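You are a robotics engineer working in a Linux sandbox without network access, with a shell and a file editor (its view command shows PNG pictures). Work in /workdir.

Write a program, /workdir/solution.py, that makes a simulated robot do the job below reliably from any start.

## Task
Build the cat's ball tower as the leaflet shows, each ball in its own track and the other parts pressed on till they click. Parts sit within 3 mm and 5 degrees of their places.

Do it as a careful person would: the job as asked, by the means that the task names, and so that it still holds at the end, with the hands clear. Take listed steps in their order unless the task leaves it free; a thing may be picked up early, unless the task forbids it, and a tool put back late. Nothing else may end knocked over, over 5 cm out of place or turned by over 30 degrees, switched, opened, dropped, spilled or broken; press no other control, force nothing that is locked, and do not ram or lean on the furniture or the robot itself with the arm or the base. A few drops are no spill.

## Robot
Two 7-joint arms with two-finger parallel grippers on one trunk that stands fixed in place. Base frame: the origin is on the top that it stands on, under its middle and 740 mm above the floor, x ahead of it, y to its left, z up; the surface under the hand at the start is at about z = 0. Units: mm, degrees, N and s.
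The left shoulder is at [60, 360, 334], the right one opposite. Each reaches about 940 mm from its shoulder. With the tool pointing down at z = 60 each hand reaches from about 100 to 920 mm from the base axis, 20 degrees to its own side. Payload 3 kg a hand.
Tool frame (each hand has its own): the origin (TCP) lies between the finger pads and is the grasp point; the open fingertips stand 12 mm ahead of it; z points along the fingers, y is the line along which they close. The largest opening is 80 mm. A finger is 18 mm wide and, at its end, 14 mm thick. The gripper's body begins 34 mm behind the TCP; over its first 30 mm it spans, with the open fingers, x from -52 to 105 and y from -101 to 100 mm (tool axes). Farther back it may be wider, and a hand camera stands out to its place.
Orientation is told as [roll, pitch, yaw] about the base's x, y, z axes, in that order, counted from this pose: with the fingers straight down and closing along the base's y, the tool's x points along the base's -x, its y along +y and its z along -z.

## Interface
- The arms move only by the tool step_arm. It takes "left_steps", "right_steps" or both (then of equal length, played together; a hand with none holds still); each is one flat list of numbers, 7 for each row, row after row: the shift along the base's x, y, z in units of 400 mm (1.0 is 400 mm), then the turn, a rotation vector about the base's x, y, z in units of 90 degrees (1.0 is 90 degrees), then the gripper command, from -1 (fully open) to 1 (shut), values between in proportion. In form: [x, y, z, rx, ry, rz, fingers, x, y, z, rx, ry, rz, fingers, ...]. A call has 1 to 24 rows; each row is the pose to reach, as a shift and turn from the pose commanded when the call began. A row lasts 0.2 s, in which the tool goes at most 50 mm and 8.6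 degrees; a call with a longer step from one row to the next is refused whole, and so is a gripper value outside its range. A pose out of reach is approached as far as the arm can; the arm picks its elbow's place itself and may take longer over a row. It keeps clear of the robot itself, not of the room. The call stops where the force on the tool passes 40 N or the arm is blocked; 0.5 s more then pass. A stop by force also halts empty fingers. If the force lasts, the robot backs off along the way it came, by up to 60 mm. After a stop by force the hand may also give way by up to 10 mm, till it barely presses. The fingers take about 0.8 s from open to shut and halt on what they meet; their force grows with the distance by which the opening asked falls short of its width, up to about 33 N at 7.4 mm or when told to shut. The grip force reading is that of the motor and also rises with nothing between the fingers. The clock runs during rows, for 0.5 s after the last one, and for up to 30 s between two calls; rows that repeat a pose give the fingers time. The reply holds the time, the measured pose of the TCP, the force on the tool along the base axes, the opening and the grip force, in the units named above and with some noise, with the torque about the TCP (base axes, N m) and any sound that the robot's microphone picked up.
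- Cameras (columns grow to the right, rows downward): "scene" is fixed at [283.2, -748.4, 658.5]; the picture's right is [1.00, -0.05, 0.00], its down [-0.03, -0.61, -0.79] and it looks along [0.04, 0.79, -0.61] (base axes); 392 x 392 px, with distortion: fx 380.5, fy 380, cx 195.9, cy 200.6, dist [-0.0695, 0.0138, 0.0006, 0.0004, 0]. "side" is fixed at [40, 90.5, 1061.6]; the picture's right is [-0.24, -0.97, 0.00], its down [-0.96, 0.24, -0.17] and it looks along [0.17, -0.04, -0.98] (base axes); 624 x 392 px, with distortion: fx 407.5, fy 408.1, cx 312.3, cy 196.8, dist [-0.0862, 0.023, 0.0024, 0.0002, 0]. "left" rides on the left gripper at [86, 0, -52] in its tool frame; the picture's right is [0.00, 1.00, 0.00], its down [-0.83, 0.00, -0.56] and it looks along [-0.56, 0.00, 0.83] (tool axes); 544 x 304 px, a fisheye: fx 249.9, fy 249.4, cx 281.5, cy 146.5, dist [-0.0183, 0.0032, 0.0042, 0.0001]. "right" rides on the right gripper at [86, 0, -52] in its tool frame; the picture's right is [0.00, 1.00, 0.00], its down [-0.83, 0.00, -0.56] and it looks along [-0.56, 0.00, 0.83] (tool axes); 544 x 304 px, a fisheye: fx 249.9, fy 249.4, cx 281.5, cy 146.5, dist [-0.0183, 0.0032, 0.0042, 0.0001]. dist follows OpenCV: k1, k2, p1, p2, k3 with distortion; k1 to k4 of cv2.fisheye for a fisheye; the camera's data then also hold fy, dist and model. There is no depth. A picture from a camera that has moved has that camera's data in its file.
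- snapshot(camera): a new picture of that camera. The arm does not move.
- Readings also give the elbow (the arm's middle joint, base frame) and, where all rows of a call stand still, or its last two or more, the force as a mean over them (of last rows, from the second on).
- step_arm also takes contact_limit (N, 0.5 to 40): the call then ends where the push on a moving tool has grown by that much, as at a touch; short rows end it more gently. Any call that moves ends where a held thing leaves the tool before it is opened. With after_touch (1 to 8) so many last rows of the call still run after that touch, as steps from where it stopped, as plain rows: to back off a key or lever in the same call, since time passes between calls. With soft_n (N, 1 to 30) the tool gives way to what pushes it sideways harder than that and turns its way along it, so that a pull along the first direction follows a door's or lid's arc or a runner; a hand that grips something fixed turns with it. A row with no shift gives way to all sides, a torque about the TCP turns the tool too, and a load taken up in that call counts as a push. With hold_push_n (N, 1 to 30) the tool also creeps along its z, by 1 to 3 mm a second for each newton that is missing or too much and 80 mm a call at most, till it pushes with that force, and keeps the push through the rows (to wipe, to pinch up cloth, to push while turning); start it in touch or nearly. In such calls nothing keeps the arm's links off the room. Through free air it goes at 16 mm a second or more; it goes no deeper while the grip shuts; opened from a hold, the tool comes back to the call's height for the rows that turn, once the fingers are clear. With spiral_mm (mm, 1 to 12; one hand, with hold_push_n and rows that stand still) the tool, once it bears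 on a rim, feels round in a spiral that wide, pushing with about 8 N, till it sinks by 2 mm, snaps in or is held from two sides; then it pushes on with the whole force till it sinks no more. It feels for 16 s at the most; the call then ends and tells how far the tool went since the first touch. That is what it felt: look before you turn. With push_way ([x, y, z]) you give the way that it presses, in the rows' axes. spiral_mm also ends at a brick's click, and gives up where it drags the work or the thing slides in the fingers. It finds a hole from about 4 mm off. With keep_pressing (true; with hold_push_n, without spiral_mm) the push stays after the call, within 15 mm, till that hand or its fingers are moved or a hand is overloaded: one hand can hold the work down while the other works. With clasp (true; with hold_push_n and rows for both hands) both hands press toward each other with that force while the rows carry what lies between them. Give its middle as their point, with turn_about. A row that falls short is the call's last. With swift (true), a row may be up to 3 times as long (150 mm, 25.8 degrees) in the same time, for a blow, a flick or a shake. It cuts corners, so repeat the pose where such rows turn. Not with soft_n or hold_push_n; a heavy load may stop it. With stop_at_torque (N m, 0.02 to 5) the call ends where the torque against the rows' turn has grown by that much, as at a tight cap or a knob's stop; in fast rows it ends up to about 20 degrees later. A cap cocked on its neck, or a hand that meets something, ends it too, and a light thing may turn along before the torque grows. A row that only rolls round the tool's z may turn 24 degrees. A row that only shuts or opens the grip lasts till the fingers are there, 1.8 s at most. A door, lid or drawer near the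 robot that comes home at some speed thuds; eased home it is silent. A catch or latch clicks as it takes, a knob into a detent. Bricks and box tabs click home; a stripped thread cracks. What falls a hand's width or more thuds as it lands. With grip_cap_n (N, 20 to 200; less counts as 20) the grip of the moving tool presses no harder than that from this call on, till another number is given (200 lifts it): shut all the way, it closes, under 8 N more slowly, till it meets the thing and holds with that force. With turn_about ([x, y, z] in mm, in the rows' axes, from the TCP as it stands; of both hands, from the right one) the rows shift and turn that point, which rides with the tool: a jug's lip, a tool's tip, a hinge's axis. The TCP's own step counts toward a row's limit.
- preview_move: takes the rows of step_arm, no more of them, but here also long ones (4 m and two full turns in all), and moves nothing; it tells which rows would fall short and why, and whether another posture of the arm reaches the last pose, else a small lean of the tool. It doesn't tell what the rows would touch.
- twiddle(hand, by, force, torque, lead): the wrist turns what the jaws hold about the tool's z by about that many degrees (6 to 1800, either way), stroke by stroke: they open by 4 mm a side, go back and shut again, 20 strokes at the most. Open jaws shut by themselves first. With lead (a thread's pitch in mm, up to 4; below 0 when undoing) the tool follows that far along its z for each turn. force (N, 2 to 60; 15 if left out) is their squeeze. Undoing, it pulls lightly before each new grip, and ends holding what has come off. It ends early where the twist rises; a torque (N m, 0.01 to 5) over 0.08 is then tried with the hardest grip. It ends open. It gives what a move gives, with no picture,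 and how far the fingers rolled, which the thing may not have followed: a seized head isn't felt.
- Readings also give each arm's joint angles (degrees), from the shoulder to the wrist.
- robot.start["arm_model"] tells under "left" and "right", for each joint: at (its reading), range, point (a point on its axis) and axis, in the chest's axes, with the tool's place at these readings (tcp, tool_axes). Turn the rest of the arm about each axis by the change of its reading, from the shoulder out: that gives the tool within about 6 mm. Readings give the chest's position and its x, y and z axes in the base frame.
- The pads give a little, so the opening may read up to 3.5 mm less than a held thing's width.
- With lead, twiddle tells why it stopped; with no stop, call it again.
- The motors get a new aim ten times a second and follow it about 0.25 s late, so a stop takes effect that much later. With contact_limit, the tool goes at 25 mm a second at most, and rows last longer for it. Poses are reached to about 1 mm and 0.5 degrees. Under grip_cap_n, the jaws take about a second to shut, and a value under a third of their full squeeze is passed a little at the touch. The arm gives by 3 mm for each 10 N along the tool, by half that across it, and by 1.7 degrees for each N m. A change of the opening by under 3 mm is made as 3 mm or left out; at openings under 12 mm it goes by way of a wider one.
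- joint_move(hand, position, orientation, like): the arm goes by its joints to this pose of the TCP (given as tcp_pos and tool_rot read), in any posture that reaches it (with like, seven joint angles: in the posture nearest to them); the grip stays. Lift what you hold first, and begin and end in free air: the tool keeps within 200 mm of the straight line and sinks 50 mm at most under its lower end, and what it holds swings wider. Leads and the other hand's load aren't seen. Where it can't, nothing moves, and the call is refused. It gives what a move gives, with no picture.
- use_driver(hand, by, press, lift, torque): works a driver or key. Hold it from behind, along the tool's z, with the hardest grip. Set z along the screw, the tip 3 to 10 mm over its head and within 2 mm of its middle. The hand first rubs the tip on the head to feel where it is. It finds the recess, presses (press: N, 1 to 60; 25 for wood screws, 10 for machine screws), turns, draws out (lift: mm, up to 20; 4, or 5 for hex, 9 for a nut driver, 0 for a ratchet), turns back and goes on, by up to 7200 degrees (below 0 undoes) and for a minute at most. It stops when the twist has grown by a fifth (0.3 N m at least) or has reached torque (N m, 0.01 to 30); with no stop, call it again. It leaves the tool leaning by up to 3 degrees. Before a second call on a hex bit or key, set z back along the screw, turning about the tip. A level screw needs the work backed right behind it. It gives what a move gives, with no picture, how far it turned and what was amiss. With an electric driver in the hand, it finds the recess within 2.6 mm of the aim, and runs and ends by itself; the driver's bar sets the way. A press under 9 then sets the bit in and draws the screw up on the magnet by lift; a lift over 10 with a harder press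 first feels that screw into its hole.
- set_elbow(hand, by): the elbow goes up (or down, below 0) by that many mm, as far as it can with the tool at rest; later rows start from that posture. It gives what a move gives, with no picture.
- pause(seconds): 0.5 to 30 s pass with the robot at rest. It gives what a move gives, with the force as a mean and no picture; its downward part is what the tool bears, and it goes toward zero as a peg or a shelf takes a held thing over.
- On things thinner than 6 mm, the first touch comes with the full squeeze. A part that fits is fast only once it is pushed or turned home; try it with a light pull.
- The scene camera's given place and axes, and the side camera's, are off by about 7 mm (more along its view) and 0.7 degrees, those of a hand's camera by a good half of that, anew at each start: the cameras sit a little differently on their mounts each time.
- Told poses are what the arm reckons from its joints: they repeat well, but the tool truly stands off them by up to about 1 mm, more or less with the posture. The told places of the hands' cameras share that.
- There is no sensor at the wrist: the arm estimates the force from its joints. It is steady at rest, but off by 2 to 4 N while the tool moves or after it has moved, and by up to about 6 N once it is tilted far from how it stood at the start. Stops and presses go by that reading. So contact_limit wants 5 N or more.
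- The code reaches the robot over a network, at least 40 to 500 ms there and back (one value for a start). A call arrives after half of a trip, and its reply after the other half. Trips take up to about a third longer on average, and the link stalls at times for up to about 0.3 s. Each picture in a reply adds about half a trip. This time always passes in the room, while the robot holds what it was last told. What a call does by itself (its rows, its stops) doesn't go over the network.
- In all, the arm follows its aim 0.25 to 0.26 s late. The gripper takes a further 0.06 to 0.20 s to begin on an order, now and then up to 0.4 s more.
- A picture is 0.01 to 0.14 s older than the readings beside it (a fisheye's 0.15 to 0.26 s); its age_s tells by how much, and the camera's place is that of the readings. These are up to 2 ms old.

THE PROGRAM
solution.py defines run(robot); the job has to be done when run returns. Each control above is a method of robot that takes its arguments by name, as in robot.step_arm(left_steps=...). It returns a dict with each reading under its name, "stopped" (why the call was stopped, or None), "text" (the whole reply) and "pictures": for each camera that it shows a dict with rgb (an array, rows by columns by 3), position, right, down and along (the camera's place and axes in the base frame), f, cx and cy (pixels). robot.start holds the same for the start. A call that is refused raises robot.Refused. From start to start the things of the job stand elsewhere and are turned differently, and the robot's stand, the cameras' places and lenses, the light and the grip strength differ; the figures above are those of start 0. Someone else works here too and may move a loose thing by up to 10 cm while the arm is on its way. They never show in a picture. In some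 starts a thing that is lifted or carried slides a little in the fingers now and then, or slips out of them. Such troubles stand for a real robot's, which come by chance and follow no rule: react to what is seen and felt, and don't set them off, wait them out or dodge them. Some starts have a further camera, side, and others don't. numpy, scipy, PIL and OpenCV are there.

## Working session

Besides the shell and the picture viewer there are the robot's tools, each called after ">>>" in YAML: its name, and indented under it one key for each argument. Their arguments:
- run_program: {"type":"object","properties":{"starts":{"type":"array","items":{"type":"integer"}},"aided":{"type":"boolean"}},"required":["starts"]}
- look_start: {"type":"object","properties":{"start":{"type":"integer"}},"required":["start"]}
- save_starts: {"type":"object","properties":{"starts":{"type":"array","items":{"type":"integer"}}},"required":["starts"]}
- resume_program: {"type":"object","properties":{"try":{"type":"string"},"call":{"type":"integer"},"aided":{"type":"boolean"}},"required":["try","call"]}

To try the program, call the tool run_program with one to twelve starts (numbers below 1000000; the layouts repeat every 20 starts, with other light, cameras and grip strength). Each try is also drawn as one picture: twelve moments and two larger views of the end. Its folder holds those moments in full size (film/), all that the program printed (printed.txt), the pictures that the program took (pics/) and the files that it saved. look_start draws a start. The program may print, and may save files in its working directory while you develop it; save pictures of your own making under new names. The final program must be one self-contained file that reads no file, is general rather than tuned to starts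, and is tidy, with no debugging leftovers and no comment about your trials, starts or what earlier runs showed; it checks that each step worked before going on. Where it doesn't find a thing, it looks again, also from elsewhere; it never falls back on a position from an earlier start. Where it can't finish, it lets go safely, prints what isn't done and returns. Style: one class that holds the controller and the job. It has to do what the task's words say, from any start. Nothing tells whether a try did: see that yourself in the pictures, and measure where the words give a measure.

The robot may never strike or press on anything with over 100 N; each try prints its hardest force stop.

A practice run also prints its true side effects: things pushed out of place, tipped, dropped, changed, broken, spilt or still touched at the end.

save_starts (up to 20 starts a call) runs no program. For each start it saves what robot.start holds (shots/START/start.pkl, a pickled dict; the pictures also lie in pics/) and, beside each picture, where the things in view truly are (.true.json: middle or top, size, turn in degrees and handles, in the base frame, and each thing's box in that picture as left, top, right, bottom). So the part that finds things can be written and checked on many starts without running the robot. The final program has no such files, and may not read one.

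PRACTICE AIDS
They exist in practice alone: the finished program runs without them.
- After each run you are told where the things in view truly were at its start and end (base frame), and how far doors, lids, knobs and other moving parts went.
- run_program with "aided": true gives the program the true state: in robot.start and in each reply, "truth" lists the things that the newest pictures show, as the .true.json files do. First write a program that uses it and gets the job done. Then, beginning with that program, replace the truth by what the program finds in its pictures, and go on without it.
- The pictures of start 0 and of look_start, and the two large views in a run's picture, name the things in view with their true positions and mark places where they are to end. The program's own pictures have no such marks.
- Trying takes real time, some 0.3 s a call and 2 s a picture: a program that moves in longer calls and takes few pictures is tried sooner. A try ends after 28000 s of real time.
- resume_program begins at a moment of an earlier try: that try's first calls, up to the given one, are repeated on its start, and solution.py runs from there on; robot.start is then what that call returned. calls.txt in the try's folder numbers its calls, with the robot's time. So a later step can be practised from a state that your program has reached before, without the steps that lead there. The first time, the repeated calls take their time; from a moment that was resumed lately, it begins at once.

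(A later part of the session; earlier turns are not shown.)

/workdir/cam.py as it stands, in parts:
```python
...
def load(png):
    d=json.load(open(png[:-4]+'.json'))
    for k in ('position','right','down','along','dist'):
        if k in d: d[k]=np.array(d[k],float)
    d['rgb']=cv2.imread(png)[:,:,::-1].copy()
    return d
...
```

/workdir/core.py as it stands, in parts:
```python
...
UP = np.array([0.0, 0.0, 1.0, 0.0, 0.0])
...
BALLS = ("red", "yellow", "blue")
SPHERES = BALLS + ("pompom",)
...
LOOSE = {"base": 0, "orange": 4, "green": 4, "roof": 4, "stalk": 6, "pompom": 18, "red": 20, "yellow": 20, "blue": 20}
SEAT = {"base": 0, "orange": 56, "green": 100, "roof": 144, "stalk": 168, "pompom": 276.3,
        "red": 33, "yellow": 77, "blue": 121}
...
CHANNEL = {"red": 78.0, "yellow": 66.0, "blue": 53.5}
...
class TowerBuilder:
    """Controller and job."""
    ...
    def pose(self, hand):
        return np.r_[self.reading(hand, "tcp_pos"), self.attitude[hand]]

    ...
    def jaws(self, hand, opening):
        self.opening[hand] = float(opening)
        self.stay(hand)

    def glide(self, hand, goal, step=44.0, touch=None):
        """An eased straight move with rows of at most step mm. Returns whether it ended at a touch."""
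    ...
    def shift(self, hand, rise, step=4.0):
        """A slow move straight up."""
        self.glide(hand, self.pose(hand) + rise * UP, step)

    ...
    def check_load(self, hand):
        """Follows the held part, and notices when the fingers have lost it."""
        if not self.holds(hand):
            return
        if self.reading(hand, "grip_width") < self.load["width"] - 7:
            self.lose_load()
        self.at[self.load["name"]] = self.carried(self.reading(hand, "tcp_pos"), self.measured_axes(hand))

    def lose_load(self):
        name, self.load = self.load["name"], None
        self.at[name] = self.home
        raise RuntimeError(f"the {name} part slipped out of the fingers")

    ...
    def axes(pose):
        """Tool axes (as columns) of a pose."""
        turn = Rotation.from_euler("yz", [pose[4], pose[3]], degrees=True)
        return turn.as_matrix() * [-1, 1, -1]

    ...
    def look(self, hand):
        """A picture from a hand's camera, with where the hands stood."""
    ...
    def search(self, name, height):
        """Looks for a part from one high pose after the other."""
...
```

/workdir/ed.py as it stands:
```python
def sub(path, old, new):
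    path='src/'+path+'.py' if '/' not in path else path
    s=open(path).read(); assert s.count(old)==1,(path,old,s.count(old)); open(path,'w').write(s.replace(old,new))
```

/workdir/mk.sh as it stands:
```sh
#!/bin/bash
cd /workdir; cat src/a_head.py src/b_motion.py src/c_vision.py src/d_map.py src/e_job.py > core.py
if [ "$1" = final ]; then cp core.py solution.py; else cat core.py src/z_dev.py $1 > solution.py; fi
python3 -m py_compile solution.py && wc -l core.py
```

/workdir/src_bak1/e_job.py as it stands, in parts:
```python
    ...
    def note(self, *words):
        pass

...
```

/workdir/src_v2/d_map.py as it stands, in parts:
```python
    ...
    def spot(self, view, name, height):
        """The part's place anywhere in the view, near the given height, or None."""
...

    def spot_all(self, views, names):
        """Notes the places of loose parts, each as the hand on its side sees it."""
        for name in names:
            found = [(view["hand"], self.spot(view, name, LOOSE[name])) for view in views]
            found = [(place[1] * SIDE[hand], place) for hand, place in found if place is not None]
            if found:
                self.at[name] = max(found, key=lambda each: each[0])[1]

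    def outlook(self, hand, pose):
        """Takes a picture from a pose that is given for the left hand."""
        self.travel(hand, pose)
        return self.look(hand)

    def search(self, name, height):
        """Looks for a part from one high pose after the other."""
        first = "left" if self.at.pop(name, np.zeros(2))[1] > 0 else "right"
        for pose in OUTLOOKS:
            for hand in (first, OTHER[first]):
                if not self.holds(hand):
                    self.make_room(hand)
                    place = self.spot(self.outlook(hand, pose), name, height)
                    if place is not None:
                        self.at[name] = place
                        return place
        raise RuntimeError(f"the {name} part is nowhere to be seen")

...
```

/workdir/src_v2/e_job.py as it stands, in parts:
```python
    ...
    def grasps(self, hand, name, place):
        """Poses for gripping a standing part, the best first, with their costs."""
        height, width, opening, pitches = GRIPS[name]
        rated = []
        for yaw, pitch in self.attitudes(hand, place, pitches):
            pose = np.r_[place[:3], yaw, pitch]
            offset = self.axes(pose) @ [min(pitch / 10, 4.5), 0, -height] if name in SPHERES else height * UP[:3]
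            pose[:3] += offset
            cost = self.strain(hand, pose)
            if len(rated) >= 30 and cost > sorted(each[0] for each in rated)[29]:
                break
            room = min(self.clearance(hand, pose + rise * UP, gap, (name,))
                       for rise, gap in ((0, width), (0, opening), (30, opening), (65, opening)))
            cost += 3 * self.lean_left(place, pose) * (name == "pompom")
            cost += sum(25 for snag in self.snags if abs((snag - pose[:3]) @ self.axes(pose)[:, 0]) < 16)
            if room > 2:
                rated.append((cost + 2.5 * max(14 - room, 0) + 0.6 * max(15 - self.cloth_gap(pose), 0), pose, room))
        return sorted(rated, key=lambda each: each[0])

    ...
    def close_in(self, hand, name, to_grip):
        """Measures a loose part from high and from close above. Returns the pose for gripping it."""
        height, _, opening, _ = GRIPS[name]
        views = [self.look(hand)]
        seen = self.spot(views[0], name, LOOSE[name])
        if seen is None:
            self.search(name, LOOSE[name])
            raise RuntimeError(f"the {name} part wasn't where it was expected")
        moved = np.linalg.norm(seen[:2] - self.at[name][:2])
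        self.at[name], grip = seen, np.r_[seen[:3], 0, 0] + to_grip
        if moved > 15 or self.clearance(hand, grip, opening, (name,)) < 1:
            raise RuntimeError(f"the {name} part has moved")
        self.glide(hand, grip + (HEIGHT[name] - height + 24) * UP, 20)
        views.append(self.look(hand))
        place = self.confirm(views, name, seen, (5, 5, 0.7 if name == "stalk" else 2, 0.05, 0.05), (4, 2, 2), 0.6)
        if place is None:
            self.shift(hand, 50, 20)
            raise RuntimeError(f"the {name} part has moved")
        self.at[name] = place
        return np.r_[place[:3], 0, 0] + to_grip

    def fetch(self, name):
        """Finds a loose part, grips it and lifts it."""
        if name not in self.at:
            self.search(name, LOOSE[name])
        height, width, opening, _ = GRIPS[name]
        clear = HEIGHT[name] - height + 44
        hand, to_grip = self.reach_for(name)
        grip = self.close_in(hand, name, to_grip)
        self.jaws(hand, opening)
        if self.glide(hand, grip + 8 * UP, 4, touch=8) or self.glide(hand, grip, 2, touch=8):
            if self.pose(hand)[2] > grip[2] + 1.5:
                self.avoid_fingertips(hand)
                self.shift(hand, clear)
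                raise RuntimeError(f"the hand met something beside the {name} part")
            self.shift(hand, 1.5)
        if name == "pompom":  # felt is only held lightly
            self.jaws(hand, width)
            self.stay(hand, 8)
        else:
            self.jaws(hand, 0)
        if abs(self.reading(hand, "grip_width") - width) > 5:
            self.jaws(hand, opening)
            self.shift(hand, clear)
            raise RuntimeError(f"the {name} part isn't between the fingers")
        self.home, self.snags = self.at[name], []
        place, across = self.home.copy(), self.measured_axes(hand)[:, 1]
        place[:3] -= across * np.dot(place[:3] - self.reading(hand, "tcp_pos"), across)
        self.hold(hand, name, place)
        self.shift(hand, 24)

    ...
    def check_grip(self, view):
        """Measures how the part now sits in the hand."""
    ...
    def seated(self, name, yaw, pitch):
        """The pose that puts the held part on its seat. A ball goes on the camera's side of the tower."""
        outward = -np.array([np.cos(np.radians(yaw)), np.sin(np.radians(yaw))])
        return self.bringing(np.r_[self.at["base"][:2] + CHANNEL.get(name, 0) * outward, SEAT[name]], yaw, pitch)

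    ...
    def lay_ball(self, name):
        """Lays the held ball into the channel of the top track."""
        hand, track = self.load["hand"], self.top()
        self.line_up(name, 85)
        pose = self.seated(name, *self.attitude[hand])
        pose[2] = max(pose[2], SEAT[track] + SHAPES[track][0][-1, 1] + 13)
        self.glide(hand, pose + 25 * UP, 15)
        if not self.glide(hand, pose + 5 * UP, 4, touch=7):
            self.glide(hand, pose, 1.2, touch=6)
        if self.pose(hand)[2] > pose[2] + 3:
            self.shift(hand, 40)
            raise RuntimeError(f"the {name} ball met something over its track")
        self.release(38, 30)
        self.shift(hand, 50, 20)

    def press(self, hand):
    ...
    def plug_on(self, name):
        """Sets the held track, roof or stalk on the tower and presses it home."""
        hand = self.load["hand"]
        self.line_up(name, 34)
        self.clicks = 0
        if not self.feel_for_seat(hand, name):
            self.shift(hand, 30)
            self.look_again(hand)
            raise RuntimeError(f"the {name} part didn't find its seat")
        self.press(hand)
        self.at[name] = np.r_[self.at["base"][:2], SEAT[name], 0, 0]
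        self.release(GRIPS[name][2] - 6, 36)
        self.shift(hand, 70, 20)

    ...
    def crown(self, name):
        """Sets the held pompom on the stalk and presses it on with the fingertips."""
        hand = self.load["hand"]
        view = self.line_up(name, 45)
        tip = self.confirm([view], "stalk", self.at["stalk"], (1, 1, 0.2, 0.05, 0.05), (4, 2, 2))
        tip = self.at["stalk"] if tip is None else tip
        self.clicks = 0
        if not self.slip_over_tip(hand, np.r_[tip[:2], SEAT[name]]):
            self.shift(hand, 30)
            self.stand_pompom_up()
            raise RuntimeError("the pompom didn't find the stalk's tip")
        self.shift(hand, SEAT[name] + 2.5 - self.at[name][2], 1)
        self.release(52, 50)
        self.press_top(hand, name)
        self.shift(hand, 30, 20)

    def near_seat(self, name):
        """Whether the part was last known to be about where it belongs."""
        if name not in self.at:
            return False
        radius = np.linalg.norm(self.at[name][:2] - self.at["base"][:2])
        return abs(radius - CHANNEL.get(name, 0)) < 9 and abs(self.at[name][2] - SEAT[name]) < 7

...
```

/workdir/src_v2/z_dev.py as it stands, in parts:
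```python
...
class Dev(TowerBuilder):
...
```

View /tmp/m59b.png

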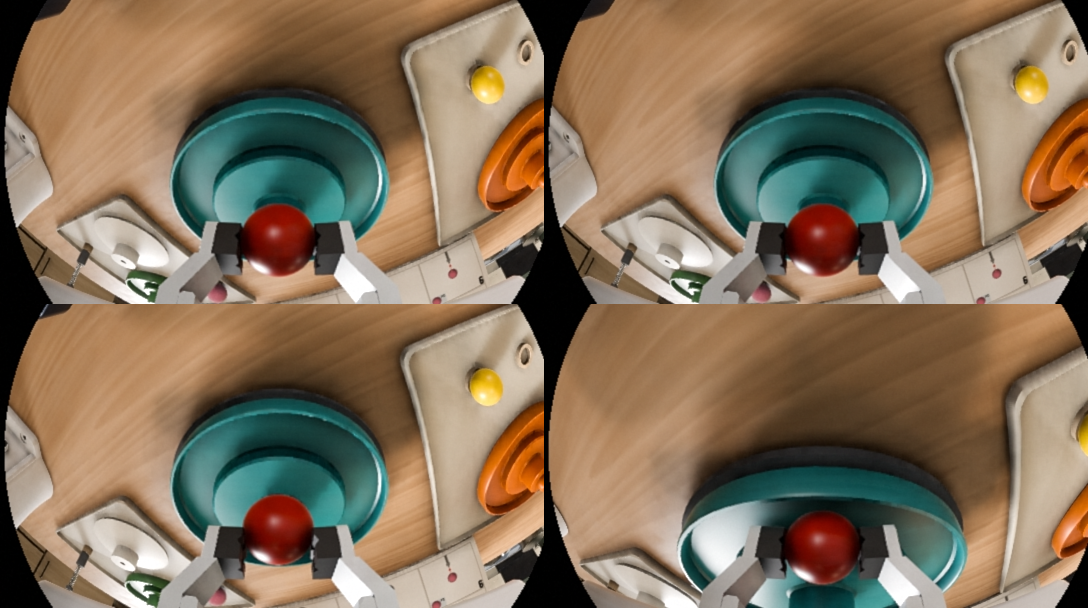

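```bash
cd /workdir && cat > /tmp/sl.py <<'EOF'
import glob,re,numpy as np
for f in sorted(glob.glob('runs/*/printed.txt')):
    last=None
    for l in open(f):
        m=re.search(r'\[(\d+)\] hold (\w+) off \[([^\]]*)\]',l)
        if m:
            o=np.array(m[3].split(),float)
            if last and last[0]==m[2] and np.linalg.norm(o-last[1])>2.2 and int(m[1])-last[2]<14: print(f[5:-12],m[1],m[2],last[1],'->',o)
            last=(m[2],o,int(m[1]))
        if 'slipped' in l: print(f[5:-12],l.strip()[:100])
EOF
python3 /tmp/sl.py | tail -50
cat > /tmp/meas.py <<'EOF'
import json,numpy as np,sys
from PIL import Image
sys.path.insert(0,'/workdir')
import core
j=json.load(open('runs/047_start59/pics/056_left.json')); print({k:v for k,v in j.items() if k in('position','f','fy','cx','cy','along')})
EOF
python3 /tmp/meas.py
```

```text
033_start131 adding the blue part: the blue part slipped out of the fingers
033_start131 adding the stalk part: the stalk part slipped out of the fingers
033_start131 adding the pompom part: the pompom part slipped out of the fingers
033_start132 adding the red part: the red part slipped out of the fingers
035_start32 adding the orange part: the orange part slipped out of the fingers
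036_start32 154 blue [-4.47 -0.    6.72] -> [-5.85  0.37  4.54]
036_start36 131 pompom [-1.87 -0.    7.64] -> [-4.14 -0.65  9.22]
036_start36 275 pompom [-0.81 -0.2   7.  ] -> [-0.44 -0.74  3.54]
036_start36 280 pompom [-0.44 -0.74  3.54] -> [-0.58  0.02  0.38]
036_start36 285 pompom [-0.58  0.02  0.38] -> [-0.79 -0.5  -3.01]
036_start36 290 pompom [-0.79 -0.5  -3.01] -> [-0.51 -0.69 -5.37]
036_start36 320 pompom [-1.05 -0.43  7.58] -> [-0.68 -0.42  3.07]
036_start36 325 pompom [-0.68 -0.42  3.07] -> [-1.21 -0.59 -1.36]
036_start36 330 pompom [-1.21 -0.59 -1.36] -> [-1.52 -0.42 -4.89]
036_start36 360 pompom [-1.18 -0.29  7.6 ] -> [-0.73 -0.66  3.89]
036_start36 365 pompom [-0.73 -0.66  3.89] -> [-0.23 -0.6  -0.88]
036_start36 370 pompom [-0.23 -0.6  -0.88] -> [-0.69 -0.47 -5.2 ]
036_start36 400 pompom [-0.22 -0.63  5.79] -> [ 0.59 -0.61  0.79]
036_start36 405 pompom [ 0.59 -0.61  0.79] -> [-0.42 -0.35 -3.73]
036_start36 410 pompom [-0.42 -0.35 -3.73] -> [-0.37 -0.59 -7.46]
036_start36 440 pompom [-0.98 -0.29  6.73] -> [ 0.44 -0.62  2.3 ]
036_start36 445 pompom [ 0.44 -0.62  2.3 ] -> [ 0.28 -0.39 -2.91]
036_start36 450 pompom [ 0.28 -0.39 -2.91] -> [ 0.43 -0.53 -7.13]
036_start36 480 pompom [-0.59 -0.11  7.85] -> [ 0.89 -0.62  2.79]
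036_start36 485 pompom [ 0.89 -0.62  2.79] -> [ 0.   -0.58 -1.64]
036_start36 490 pompom [ 0.   -0.58 -1.64] -> [ 0.07 -0.43 -5.5 ]
036_start36 520 pompom [-0.87 -0.28  7.13] -> [ 0.71 -0.68  2.55]
036_start36 525 pompom [ 0.71 -0.68  2.55] -> [ 0.38 -0.43 -1.63]
036_start36 530 pompom [ 0.38 -0.43 -1.63] -> [-0.4  -0.58 -5.25]
036_start36 560 pompom [-0.24 -0.29  6.97] -> [ 0.76 -0.3   2.83]
036_start36 565 pompom [ 0.76 -0.3   2.83] -> [ 0.45 -0.35 -1.69]
036_start36 570 pompom [ 0.45 -0.35 -1.69] -> [ 0.78 -0.31 -5.5 ]
039_start36 275 pompom [-0.72 -0.59  6.61] -> [-0.85 -0.38  3.23]
039_start36 280 pompom [-0.85 -0.38  3.23] -> [-0.9  -0.57 -0.33]
039_start36 285 pompom [-0.9  -0.57 -0.33] -> [-1.08 -0.52 -3.45]
039_start36 290 pompom [-1.08 -0.52 -3.45] -> [-0.8  -0.73 -6.56]
039_start36 439 pompom [ 0.16 -0.    7.15] -> [-2.39  0.1   8.3 ]
043_start141 252 pompom [-2.02 -0.    6.63] -> [-3.74  0.11  8.95]
043_start143 64 pompom [-0.02  0.    6.78] -> [-2.35 -0.09  8.65]
043_start147 adding the roof part: the roof part slipped out of the fingers
043_start147 adding the roof part: the roof part slipped out of the fingers
045_start142 64 pompom [-0.07 -0.    7.32] -> [-2.55  0.65  9.81]
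045_start144 42 red [-3.91 -0.    7.04] -> [-3.34  0.18 10.11]
045_start144 208 pompom [-1.71  0.    6.91] -> [-3.85  0.5   8.59]
045_start146 225 stalk [-45.58   0.15  79.05] -> [-4.386e+01  1.000e-02  8.116e+01]
045_start149 39 red [-1.93 -0.    6.97] -> [-1.58  0.24 11.36]
045_start149 288 pompom [ 0.45 -0.    7.17] -> [-2.57 -0.54 10.21]
045_start149 292 pompom [-2.57 -0.54 10.21] -> [-0.77  0.38  8.44]
047_start56 adding the roof part: the roof part slipped out of the fingers
047_start59 adding the red part: the red part slipped out of the fingers
{'position': [133.4, 52.3, 178.9], 'along': [0.4841, -0.2811, -0.8287], 'f': 249.9, 'cx': 281.5, 'cy': 146.5, 'fy': 249.4}
```

```bash
cd /workdir && for s in 50 54 57; do ls runs/047_start$s/pics | grep png | sed -n 5,24p | tr '\n' ' '; echo; done; python3 -c "
from PIL import Image
import glob
m=Image.new('RGB',(4*408,3*228))
for r,s in enumerate((50,54,57)):
    fs=sorted(glob.glob(f'runs/047_start{s}/pics/*_left.png'))
    for c,f in enumerate([fs[1]]+fs[8:11]):
        print(s,f[-12:],end=' ')
        m.paste(Image.open(f).resize((408,228)),(c*408,r*228))
m.save('/tmp/mo.png')
"
```

```text
006_left.png 009_right.png 016_right.png 020_right.png 026_left.png 031_left.png 036_left.png 039_left.png 050_left.png 061_left.png 066_left.png 068_left.png 074_left.png 079_left.png 081_left.png 093_left.png 094_right.png 107_left.png 112_left.png 114_left.png 
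006_left.png 009_right.png 016_right.png 020_right.png 026_left.png 030_left.png 036_left.png 039_left.png 050_left.png 061_left.png 066_left.png 068_left.png 074_left.png 079_left.png 081_left.png 092_left.png 093_right.png 107_left.png 111_left.png 114_left.png 
006_left.png 009_right.png 016_right.png 020_right.png 026_left.png 030_left.png 035_left.png 038_left.png 049_left.png 059_left.png 064_left.png 069_left.png 071_left.png 083_left.png 084_right.png 099_left.png 103_left.png 106_left.png 115_left.png 125_left.png 
50 006_left.png 50 066_left.png 50 068_left.png 50 074_left.png 54 006_left.png 54 066_left.png 54 068_left.png 54 074_left.png 57 006_left.png 57 064_left.png 57 069_left.png 57 071_left.png 
```

View /tmp/mo.png

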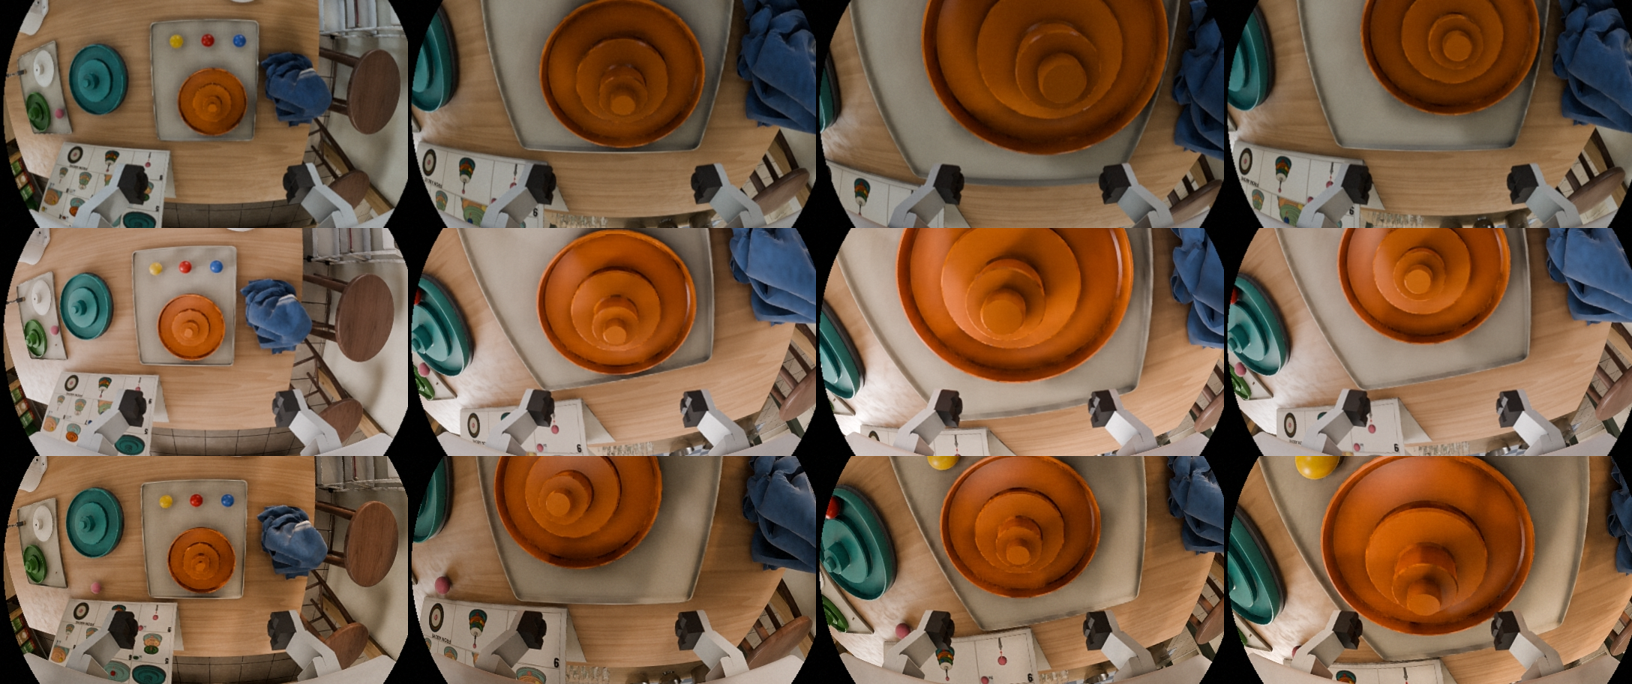

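```bash
cd /workdir && cat ed.py; grep -n -B7 "slipped" runs/043_start147/printed.txt | cut -c1-170 | head -24; grep -n "search(" src/*.py
```

```text
def sub(path, old, new):
    path='src/'+path+'.py' if '/' not in path else path
    s=open(path).read(); assert s.count(old)==1,(path,old,s.count(old)); open(path,'w').write(s.replace(old,new))
75-  [175] walled roof False 26.0
76-== [175] t=300.1 add roof
77-    [180] fit green r1 [370.03  12.19  99.95   0.02  -0.01] 0.97 err [ 0.03  0.19 -0.05] tilt 0
78-    [184] fit roof r1 [ 319.99 -268.92    3.67   -0.     -0.01] 1.00 err [-1.01  0.08 -0.33] tilt 0
79-    [186] fit roof r2 [ 319.75 -269.06    3.32   -0.     -0.06] 1.00 err [-1.25 -0.06 -0.68] tilt 0
80-  [190] hold roof off [-5.39  0.   32.64] axis [ 0.17  0.   -0.98] w 37.8 pose [ 320.3 -269.7   36.4   15.    10. ]
81-   [191] t=328.1 step_arm ['stopped in row 7 (right hand): the held thing left the tool; the commanded pose is now the measured one']
82:adding the roof part: the roof part slipped out of the fingers
83-== [191] t=328.1 add roof
84-    [195] fit roof r1 [ 319.99 -268.42    3.56   -0.     -0.01] 1.00 err [-1.01  0.58 -0.44] tilt 0
85-    [197] fit roof r2 [ 319.78 -268.5     3.36   -0.01   -0.07] 1.00 err [-1.22  0.5  -0.64] tilt 0
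86-  [201] hold roof off [-5.21  0.   32.63] axis [ 0.17  0.   -0.98] w 37.8 pose [ 320.3 -268.6   36.4   15.    10. ]
87-   [204] t=347.4 step_arm ['stopped in row 6 (right hand): the held thing left the tool; the commanded pose is now the measured one']
88:adding the roof part: the roof part slipped out of the fingers
src/d_map.py:123:    def search(self, name, height):
src/d_map.py:154:        base = self.at["base"] if "base" in self.at else self.search("base", 0)
src/d_map.py:162:                self.search("base", 0)
src/e_job.py:40:        self.search(name, LOOSE[name])
src/e_job.py:49:            self.search(name, LOOSE[name])
src/e_job.py:67:            self.search(name, LOOSE[name])
src/e_job.py:387:            self.search(name, LOOSE[name])
```

```bash
cd /workdir && python3 - <<'EOF'
from ed import sub
# look on the tower too
sub('d_map','''    def spot_all(self, views, names):''','''    def locate(self, view, name):
        """The place of a part that lies loose or has fallen on the tower, or None."""
        place = self.spot(view, name, LOOSE[name])
        if place is None and name != "base":
            place = self.spot(view, name, SEAT[name] + 4 * (name in BALLS))
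            if place is not None and np.linalg.norm(place[:2] - self.at["base"][:2]) > CHANNEL.get(name, 0) + 12:
                return None
        return place

    def spot_all(self, views, names):''')
sub('d_map','def search(self, name, height):','def search(self, name):')
sub('d_map','place = self.spot(self.outlook(hand, pose), name, height)','place = self.locate(self.outlook(hand, pose), name)')
s=open('src/d_map.py').read().replace('self.search("base", 0)','self.search("base")'); open('src/d_map.py','w').write(s)
s=open('src/e_job.py').read().replace('self.search(name, LOOSE[name])','self.search(name)'); open('src/e_job.py','w').write(s)
sub('e_job','seen = self.spot(views[0], name, LOOSE[name])','seen = self.locate(views[0], name)')
sub('b_motion','''        name, self.load = self.load["name"], None
        self.at[name] = self.home
''','''        """Notes where a lost part is to be sought first: on its seat if it was over that, else where it came from."""
        name, self.load = self.load["name"], None
        self.at[name] = np.r_[self.at[name][:2], SEAT[name], 0, 0]
        if not self.near_seat(name):
            self.at[name] = self.home
''')
# deeper grip of round things
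sub('e_job','''            if room > 2:
                rated''','''            if name in SPHERES:  # a deeper grip, where there is room for it, lets them slide without falling
                pose[:3] += np.clip(room - 6, 0, 3.5) * self.axes(pose)[:, 2]
            if room > 2:
                rated''')
# early touch
sub('e_job','''        if self.pose(hand)[2] > pose[2] + 3:
            self.shift(hand, 40)
            raise RuntimeError(f"the {name} ball met something over its track")
''','''        if self.pose(hand)[2] > pose[2] + 1.5:
            self.check_grip(self.look(hand))  # a ball that has slid down in the fingers touches early
        if self.pose(hand)[2] > pose[2] + 3 and not self.near_seat(name):
            self.shift(hand, 40)
            raise RuntimeError(f"the {name} ball met something over its track")
''')
# clicks are counted per part
sub('e_job','''        self.line_up(name, 34)
        self.clicks = 0
''','''        self.line_up(name, 34)
''')
sub('e_job','''        tip = self.at["stalk"] if tip is None else tip
        self.clicks = 0
''','''        tip = self.at["stalk"] if tip is None else tip
''')
sub('e_job','''        self.home, self.snags = self.at[name], []
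''','''        self.home, self.snags, self.clicks = self.at[name], [], 0
''')
sub('a_head','''        self.clicks = 0
''','''        self.clicks = 0  # heard since the last part was taken
''')
EOF
python3 - <<'EOF'
import sys; sys.path.insert(0,'/workdir')
from ed import sub
sub('e_job','''        if self.pose(hand)[2] > pose[2] + 1.5:
            self.check_grip(self.look(hand))  # a ball that has slid down in the fingers touches early
        if self.pose(hand)[2] > pose[2] + 3 and not self.near_seat(name):
            self.shift(hand, 40)
            raise RuntimeError(f"the {name} ball met something over its track")
''','''        if self.pose(hand)[2] > pose[2] + 3:
            self.check_grip(self.look(hand))  # a ball that has slid down in the fingers touches early
            if not self.near_seat(name):
                self.shift(hand, 40)
                raise RuntimeError(f"the {name} ball met something over its track")
''')
EOF
cat > /tmp/inj.py <<'EOF'

# injected troubles, chosen by where the base stands
import random
_lu=TowerBuilder.line_up
def drop(s):
    h=s.load['hand']; s.note('INJECT drop',s.load['name'],s.at[s.load['name']])
    s.jaws(h,s.load['width']+8); s.jaws(h,0); s.check_load(h)
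def line_up(s,n,rise):
    v=_lu(s,n,rise); h=s.load['hand']; f=s.faults.pop(n,None)
    if f=='high': drop(s)
    if f=='low':
        s.shift(h,-(rise-14),6); drop(s)
    if f=='step':
        p=s.seated(n,*s.attitude[h]); d=p[:2]-s.at['base'][:2]; p[:2]-=d/np.linalg.norm(d)*(CHANNEL[n]-(47 if n=='red' else 43))
        s.glide(h,p+14*UP,8); drop(s)
    if f=='slid':
        s.note('INJECT slid'); p=s.seated(n,*s.attitude[h]); s.load['offset']=s.load['offset']-[0,0,7]
    return v
Dev.line_up=line_up
_gr=TowerBuilder.grasps
def grasps(s,h,n,p):
    r=_gr(s,h,n,p)
    if s.faults.get(n)=='slid': r=[(c,q-np.r_[7*s.axes(q)[:,2],0,0],m) for c,q,m in r]
    return r
Dev.grasps=grasps
PLANS=[dict(red='high',orange='high',yellow='step',green='low',blue='slid',roof='high',pompom='high'),
       dict(red='step',orange='low',yellow='slid',green='high',blue='high',roof='low',stalk='low'),
       dict(red='slid',yellow='high',blue='low',stalk='high',pompom='low'),
       dict(red='low',yellow='low',orange='high',green='high',roof='high',pompom='low')]
_sv=Dev.survey
def survey(s):
    s.faults={}; _sv(s); k=int(np.argmin([abs(s.at['base'][0]-x) for x in KEY])); s.faults=dict(PLANS[k]); s.note('plan',k)
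Dev.survey=survey
KEY=[276,345,376,252]
EOF
./mk.sh /tmp/inj.py
```

```text
1316 core.pyTraceback (most recent call last):
  File "<stdin>", line 54, in <module>
  File "/workdir/ed.py", line 3, in sub
    s=open(path).read(); assert s.count(old)==1,(path,old,s.count(old)); open(path,'w').write(s.replace(old,new))
                                ^^^^^^^^^^^^^^^
AssertionError: ('src/a_head.py', '        self.clicks = 0\n', 0)
```

>>> run_program:
  starts: [159,151,155,152]
  aided: true

```text
start 159: the program ran to its end; ended at 447 s after 317 calls; force stops 0; side effects: none; picture: runs/054_start159/film.png
truly, at the start (base frame, mm): cat tower base middle [276.0, -32.0, 34.0], turned -164.0 degrees; track ball middle [255.0, 258.0, 22.0], turned -90.0 degrees; track ball middle [255.0, 183.0, 22.0], turned -90.0 degrees; track ball middle [255.0, 333.0, 22.0], turned -90.0 degrees; middle ball track middle [410.0, 269.0, 32.0], turned -90.0 degrees; upper ball track middle [411.0, -386.0, 32.0], turned -94.0 degrees; tower roof middle [270.0, -287.0, 22.0], turned -94.0 degrees; spring stalk middle [245.0, -419.0, 58.0], turned -94.0 degrees; felt pompom middle [427.0, -243.0, 21.0], turned 99.0 degrees; cat tower leaflet middle [642.0, -24.0, 133.0], turned -89.0 degrees; first cat tower tray middle [360.0, 249.0, 6.0], turned -90.0 degrees; second cat tower tray middle [346.0, -341.0, 9.0], turned -94.0 degrees
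truly, at the end (base frame, mm): cat tower base middle [276.0, -32.0, 34.0], turned -165.0 degrees; track ball middle [209.0, 8.0, 33.0], turned -92.0 degrees; track ball middle [219.0, 1.0, 77.0], turned -91.0 degrees; track ball middle [141.0, 293.0, 16.0], turned -89.0 degrees; middle ball track middle [276.0, -32.0, 84.0], turned -121.0 degrees; upper ball track middle [276.0, -32.0, 128.0], turned -69.0 degrees; tower roof middle [270.0, -287.0, 22.0], turned -94.0 degrees; spring stalk middle [245.0, -419.0, 58.0], turned -94.0 degrees; felt pompom middle [427.0, -243.0, 21.0], turned 99.0 degrees; blue t-shirt middle [349.0, 505.0, 39.0], its own corners (two of the hem, then the upper outer ends) [[353.0, 428.0, 7.0], [322.0, 511.0, 2.0], [449.0, 525.0, 1.0], [277.0, 449.0, 3.0]], the middle of its top edge [424.0, 566.0, 7.0], 15% lying open; second cat tower tray middle [346.0, -341.0, 9.0], turned -94.0 degrees; first cat tower tray middle [360.0, 248.0, 6.0], turned -90.0 degrees

start 151: the program ran to its end; ended at 725 s after 488 calls; force stops 0; side effects: none; picture: runs/054_start151/film.png
truly, at the start (base frame, mm): cat tower base middle [345.0, 14.0, 34.0], turned 91.0 degrees; track ball middle [228.0, 304.0, 22.0], turned -86.0 degrees; track ball middle [234.0, 229.0, 22.0], turned -86.0 degrees; track ball middle [223.0, 379.0, 22.0], turned -86.0 degrees; middle ball track middle [382.0, 325.0, 32.0], turned -86.0 degrees; upper ball track middle [408.0, -332.0, 32.0], turned -92.0 degrees; tower roof middle [262.0, -239.0, 22.0], turned -92.0 degrees; spring stalk middle [243.0, -372.0, 58.0], turned -92.0 degrees; felt pompom middle [379.0, -209.0, 21.0], turned -73.0 degrees; cat tower leaflet middle [635.0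, -73.0, 133.0], turned -91.0 degrees; second cat tower tray middle [341.0, -290.0, 9.0], turned -92.0 degrees; first cat tower tray middle [334.0, 302.0, 6.0], turned -86.0 degrees
truly, at the end (base frame, mm): cat tower base middle [348.0, 18.0, 34.0], turned 90.0 degrees; track ball middle [280.0, 56.0, 33.0], turned -80.0 degrees; track ball middle [286.0, 40.0, 77.0], turned -105.0 degrees; track ball middle [294.0, 26.0, 121.0], turned -117.0 degrees; middle ball track middle [348.0, 18.0, 84.0], turned -113.0 degrees; upper ball track middle [348.0, 18.0, 128.0], turned -62.0 degrees; tower roof middle [348.0, 18.0, 162.0], turned -78.0 degrees; spring stalk middle [348.0, 18.0, 220.0], turned -81.0 degrees; felt pompom middle [348.0, 18.0, 277.0], turned -57.0 degrees; blue t-shirt middle [349.0, 555.0, 39.0], its own corners (two of the hem, then the upper outer ends) [[353.0, 478.0, 7.0], [322.0, 561.0, 2.0], [449.0, 575.0, 1.0], [277.0, 499.0, 3.0]], the middle of its top edge [424.0, 616.0, 7.0], 15% lying open; first cat tower tray middle [335.0, 303.0, 6.0], turned -86.0 degrees; second cat tower tray middle [341.0, -290.0, 9.0], turned -92.0 degrees

start 155: the program ran to its end; ended at 445 s after 258 calls; force stops 0; side effects: none; picture: runs/054_start155/film.png
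truly, at the start (base frame, mm): cat tower base middle [376.0, -15.0, 34.0], turned -98.0 degrees; track ball middle [281.0, 271.0, 22.0], turned -83.0 degrees; track ball middle [290.0, 196.0, 22.0], turned -83.0 degrees; track ball middle [273.0, 345.0, 22.0], turned -83.0 degrees; middle ball track middle [434.0, 299.0, 32.0], turned -83.0 degrees; upper ball track middle [463.0, -332.0, 32.0], turned -89.0 degrees; tower roof middle [315.0, -245.0, 22.0], turned -89.0 degrees; spring stalk middle [301.0, -379.0, 58.0], turned -89.0 degrees; felt pompom middle [431.0, -193.0, 21.0], turned 12.0 degrees; second cat tower tray middle [395.0, -293.0, 9.0], turned -89.0 degrees; first cat tower tray middle [387.0, 273.0, 6.0], turned -83.0 degrees; cat tower leaflet middle [688.0, -67.0, 133.0], turned -89.0 degrees; blue t-shirt middle [399.0, 555.0, 39.0], its own corners (two of the hem, then the upper outer ends) [[403.0, 478.0, 7.0], [372.0, 561.0, 2.0], [499.0, 575.0, 1.0], [327.0, 499.0, 3.0]], the middle of its top edge [474.0, 616.0, 7.0], 15% lying open
truly, at the end (base frame, mm): cat tower base middle [377.0, -14.0, 34.0], turned -98.0 degrees; track ball middle [308.0, 25.0, 33.0], turned -85.0 degrees; track ball middle [320.0, 20.0, 77.0], turned -100.0 degrees; track ball middle [329.0, 14.0, 121.0], turned -87.0 degrees; middle ball track middle [377.0, -14.0, 84.0], turned -113.0 degrees; upper ball track middle [377.0, -14.0, 128.0], turned -60.0 degrees; tower roof middle [377.0, -14.0, 162.0], turned -77.0 degrees; spring stalk middle [377.0, -14.0, 220.0], turned -71.0 degrees; felt pompom middle [377.0, -14.0, 277.0], turned -59.0 degrees; blue t-shirt middle [399.0, 555.0, 39.0], its own corners (two of the hem, then the upper outer ends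) [[403.0, 478.0, 7.0], [372.0, 561.0, 2.0], [499.0, 575.0, 1.0], [327.0, 499.0, 3.0]], the middle of its top edge [474.0, 616.0, 7.0], 15% lying open; second cat tower tray middle [395.0, -293.0, 9.0], turned -89.0 degrees; first cat tower tray middle [387.0, 273.0, 6.0], turned -83.0 degrees

start 152: the program ran to its end; ended at 466 s after 250 calls; force stops 0; side effects: none; picture: runs/054_start152/film.png
truly, at the start (base frame, mm): cat tower base middle [252.0, -35.0, 34.0], turned -165.0 degrees; track ball middle [206.0, 272.0, 22.0], turned -91.0 degrees; track ball middle [204.0, 197.0, 22.0], turned -91.0 degrees; track ball middle [207.0, 347.0, 22.0], turned -91.0 degrees; middle ball track middle [361.0, 279.0, 32.0], turned -91.0 degrees; upper ball track middle [366.0, -362.0, 32.0], turned -90.0 degrees; tower roof middle [218.0, -274.0, 22.0], turned -90.0 degrees; spring stalk middle [203.0, -407.0, 58.0], turned -90.0 degrees; felt pompom middle [363.0, -227.0, 21.0], turned 117.0 degrees; cat tower leaflet middle [595.0, -60.0, 133.0], turned -90.0 degrees; first cat tower tray middle [311.0, 260.0, 6.0], turned -91.0 degrees; second cat tower tray middle [298.0, -322.0, 9.0], turned -90.0 degrees
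truly, at the end (base frame, mm): cat tower base middle [252.0, -35.0, 34.0], turned -165.0 degrees; track ball middle [184.0, 3.0, 33.0], turned -140.0 degrees; track ball middle [188.0, -18.0, 77.0], turned -75.0 degrees; track ball middle [208.0, -7.0, 121.0], turned -84.0 degrees; middle ball track middle [252.0, -35.0, 84.0], turned -106.0 degrees; upper ball track middle [252.0, -35.0, 128.0], turned -62.0 degrees; tower roof middle [252.0, -35.0, 162.0], turned -77.0 degrees; spring stalk middle [252.0, -35.0, 220.0], turned -46.0 degrees; felt pompom middle [252.0, -35.0, 277.0], turned -147.0 degrees; blue t-shirt middle [299.0, 506.0, 39.0], its own corners (two of the hem, then the upper outer ends) [[303.0, 428.0, 7.0], [272.0, 511.0, 2.0], [398.0, 525.0, 1.0], [227.0, 449.0, 3.0]], the middle of its top edge [374.0, 566.0, 7.0], 15% lying open; second cat tower tray middle [298.0, -322.0, 9.0], turned -90.0 degrees; first cat tower tray middle [311.0, 260.0, 6.0], turned -91.0 degrees
```

```bash
cd /workdir; grep -n "self.clicks" src/a_head.py src/b_motion.py src/e_job.py; for s in 159 151 155 152; do echo "--- $s"; grep -E "plan |INJECT|^adding|^moving|^reaching|gave up|tower is|Not on|No click|heard" runs/054_start$s/printed.txt | cut -c1-150 | uniq | head -34; done
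```

```text
src/b_motion.py:19:        self.clicks = 0
src/b_motion.py:30:        self.clicks += "snap" in sounds or "click" in sounds
src/e_job.py:90:        self.home, self.snags, self.clicks = self.at[name], [], 0
src/e_job.py:298:            if self.clicks or force > 34:
src/e_job.py:393:                if not self.clicks:
src/e_job.py:395:            if not self.clicks:
--- 159
  [24] plan 0
  [39] INJECT drop red [209.11   7.77 118.07   0.     0.  ]
adding the red part: the red part slipped out of the fingers
  [59] INJECT drop orange [275.53 -30.7   89.49  -0.1   -0.08]
   [61] t=95.8 step_arm ['heard: snap']
adding the orange part: the orange part slipped out of the fingers
  [80] INJECT drop yellow [239.1   -9.22  90.8   -0.     0.  ]
  [112] INJECT drop green [275.87 -30.66 113.74  -0.22  -0.41]
adding the green part: the green part didn't find its seat
   [216] t=315.3 step_arm ['heard: snap']
   [237] t=344.5 step_arm ['heard: thud', 'stopped in row 7 (left hand): the held thing left the tool; the commanded pose is now the measured one']
adding the blue part: the blue part slipped out of the fingers
adding the blue part: the blue part has moved
adding the blue part: there is no room to grip the blue part
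reaching for the blue part: the left arm finds no way
reaching for the blue part: the right arm finds no way
adding the blue part: there is no room to grip the blue part
reaching for the blue part: the left arm finds no way
reaching for the blue part: the right arm finds no way
adding the blue part: there is no room to grip the blue part
gave up adding the blue part
Not on the tower: blue, roof, stalk, pompom
--- 151
  [24] plan 1
  [40] INJECT drop red [304.56  38.99  47.28  -0.     0.  ]
  [67] INJECT drop orange [346.16  15.88  70.26  -0.16   0.04]
adding the orange part: the orange part didn't find its seat
   [171] t=261.5 step_arm ['heard: snap']
  [191] INJECT slid
  [220] INJECT drop green [345.77  18.71 134.41   0.36   0.03]
   [222] t=337.1 step_arm ['heard: snap']
adding the green part: the green part slipped out of the fingers
  [241] INJECT drop blue [300.97  45.18 206.83   0.     0.  ]
   [242] t=365.7 step_arm ['heard: thud']
adding the blue part: the blue part slipped out of the fingers
  [267] INJECT drop roof [346.37  16.49 157.64  -0.1   -0.03]
adding the roof part: the roof part didn't find its seat
   [371] t=551.5 step_arm ['heard: snap']
  [392] INJECT drop stalk [347.51  18.44 182.16   0.45   0.27]
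adding the stalk part: the stalk part slipped out of the fingers
adding the stalk part: the stalk part wasn't where it was expected
   [448] t=664.0 step_arm ['heard: snap']
   [481] t=714.9 step_arm ['heard: snap']
The tower is built.
--- 155
  [24] plan 2
  [39] INJECT slid
   [69] t=126.2 step_arm ['heard: snap']
  [89] INJECT drop yellow [318.69  19.95 161.61  -0.    -0.  ]
adding the yellow part: the yellow part slipped out of the fingers
   [121] t=212.8 step_arm ['heard: snap']
  [144] INJECT drop blue [328.89  12.87 135.85  -0.     0.  ]
adding the blue part: the blue ball met something over its track
   [188] t=326.9 step_arm ['heard: snap']
  [208] INJECT drop stalk [376.57 -14.31 202.4    0.3   -0.89]
adding the stalk part: the stalk part slipped out of the fingers
   [224] t=386.9 step_arm ['heard: snap']
  [244] INJECT drop pompom [376.09 -14.19 289.39   0.3    0.29]
adding the pompom part: the pompom part slipped out of the fingers
   [251] t=431.3 step_arm ['heard: snap', 'stopped in row 1 (right hand): the held thing left the tool; the commanded pose is now the measured one']
The tower is built.
--- 152
  [24] plan 3
  [41] INJECT drop red [187.77   2.17  46.6   -0.     0.  ]
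adding the red part: the red part slipped out of the fingers
  [65] INJECT drop orange [252.07 -34.32  89.61  -0.16   0.22]
   [67] t=136.0 step_arm ['heard: snap']
adding the orange part: the orange part slipped out of the fingers
  [86] INJECT drop yellow [194.65  -2.03  90.95  -0.     0.  ]
adding the yellow part: the yellow part slipped out of the fingers
  [112] INJECT drop green [250.77 -35.84 134.2    0.17  -0.04]
   [114] t=218.0 step_arm ['heard: snap']
adding the green part: the green part slipped out of the fingers
  [162] INJECT drop roof [252.91 -35.43 178.04   0.07   0.04]
adding the roof part: the roof part slipped out of the fingers
   [178] t=329.5 step_arm ['heard: snap']
   [199] t=373.3 step_arm ['heard: snap']
adding the pompom part: the hand met something beside the pompom part
  [233] INJECT drop pompom [253.14 -35.4  289.73  -0.19   0.12]
adding the pompom part: the pompom part slipped out of the fingers
   [246] t=458.4 step_arm ['heard: snap']
The tower is built.
```

```bash
cd /workdir && python3 - <<'EOF'
from ed import sub
sub('b_motion','''        self.clicks = 0
''','''        self.clicks = 0  # heard since the last part was taken
''')
sub('e_job','''            if name == "stalk":  # a dab can swing it in the fingers
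                self.check_grip(self.look(hand))
''','''            self.check_grip(self.look(hand))  # it may have slid or swung in the fingers
''')
EOF
./mk.sh; sed -n '/add blue/,$p' runs/054_start159/printed.txt | grep -v "^ *$" | cut -c1-190 | head -24; sed -n 255,275p runs/054_start159/calls.txt | tr '\n' ';'
```

```text
1315 core.py
== [222] t=323.2 add blue
    [228] fit blue l1 [254.88 333.39  20.79   0.    -0.  ] 1.00 err [-0.12  0.39 -1.21] tilt 0
    [230] fit blue l2 [254.84 333.57  21.17   0.    -0.  ] 1.00 err [-0.16  0.57 -0.83] tilt 0
  [234] hold blue off [-4.67 -0.   10.62] axis [ 0.64  0.   -0.76] w 30.1 pose [256.8 330.9  32.3 -45.   40. ]
   [237] t=344.5 step_arm ['heard: thud', 'stopped in row 7 (left hand): the held thing left the tool; the commanded pose is now the measured one']
adding the blue part: the blue part slipped out of the fingers
== [237] t=344.5 add blue
    [241] fit blue l1 [142.19 294.18  18.59   0.     0.  ] 1.00 err [1.19 1.18 2.59] tilt 12
adding the blue part: the blue part has moved
== [241] t=348.6 add blue
    [246] fit blue l1 [142.75 292.15  20.06   0.    -0.  ] 1.00 err [ 1.75 -0.85  4.06] tilt 12
adding the blue part: there is no room to grip the blue part
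== [246] t=356.9 add blue
    [251] fit blue l1 [143.31 291.85  20.     0.     0.  ] 1.00 err [ 2.31 -1.15  4.  ] tilt 12
adding the blue part: there is no room to grip the blue part
== [251] t=364.2 add blue
  [258] unwind left [-17.8 -42.7  22.9 141.7  14.4  96.1  -3.9] -> [ -4.7 -19.9  -6.2 127.6  -7.7 105.7  -9.6] [370.1 450.4 400.    0.1  33.9]
reaching for the blue part: the left arm finds no way
  [270] unwind right [-14.9 -19.5   2.9 130.3  -6.3 102.3 -11.9] -> [ -4.6 -19.8  -6.1 127.6  -7.9 105.8  -9.6] [ 369.7 -450.1  399.8    0.    34.2]
reaching for the blue part: the right arm finds no way
    [278] fit blue l1 [143.06 292.3   19.97   0.     0.  ] 1.00 err [ 2.06 -0.7   3.97] tilt 12
adding the blue part: there is no room to grip the blue part
== [278] t=396.1 add blue
  [285] unwind left [  3.4 -39.3   6.5 142.3   6.6  93.7   7.3] -> [ -4.4 -19.9  -6.4 127.6  -7.8 105.7  -9.8] [369.9 450.7 399.8  -0.3  33.9]
255 368.4 s preview_move;256 369.0 s preview_move;257 370.0 s step_arm;258 371.6 s joint_move;259 372.1 s preview_move;260 372.6 s preview_move;261 373.4 s preview_move;262 374.1 s preview_move;263 374.2 s preview_move;264 375.2 s step_arm;265 377.4 s step_arm;266 378.8 s preview_move;267 380.2 s preview_move;268 382.9 s preview_move;269 385.2 s step_arm;270 386.2 s joint_move;271 387.5 s preview_move;272 389.0 s preview_move;273 391.7 s preview_move;274 393.0 s preview_move;275 394.0 s step_arm;
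```

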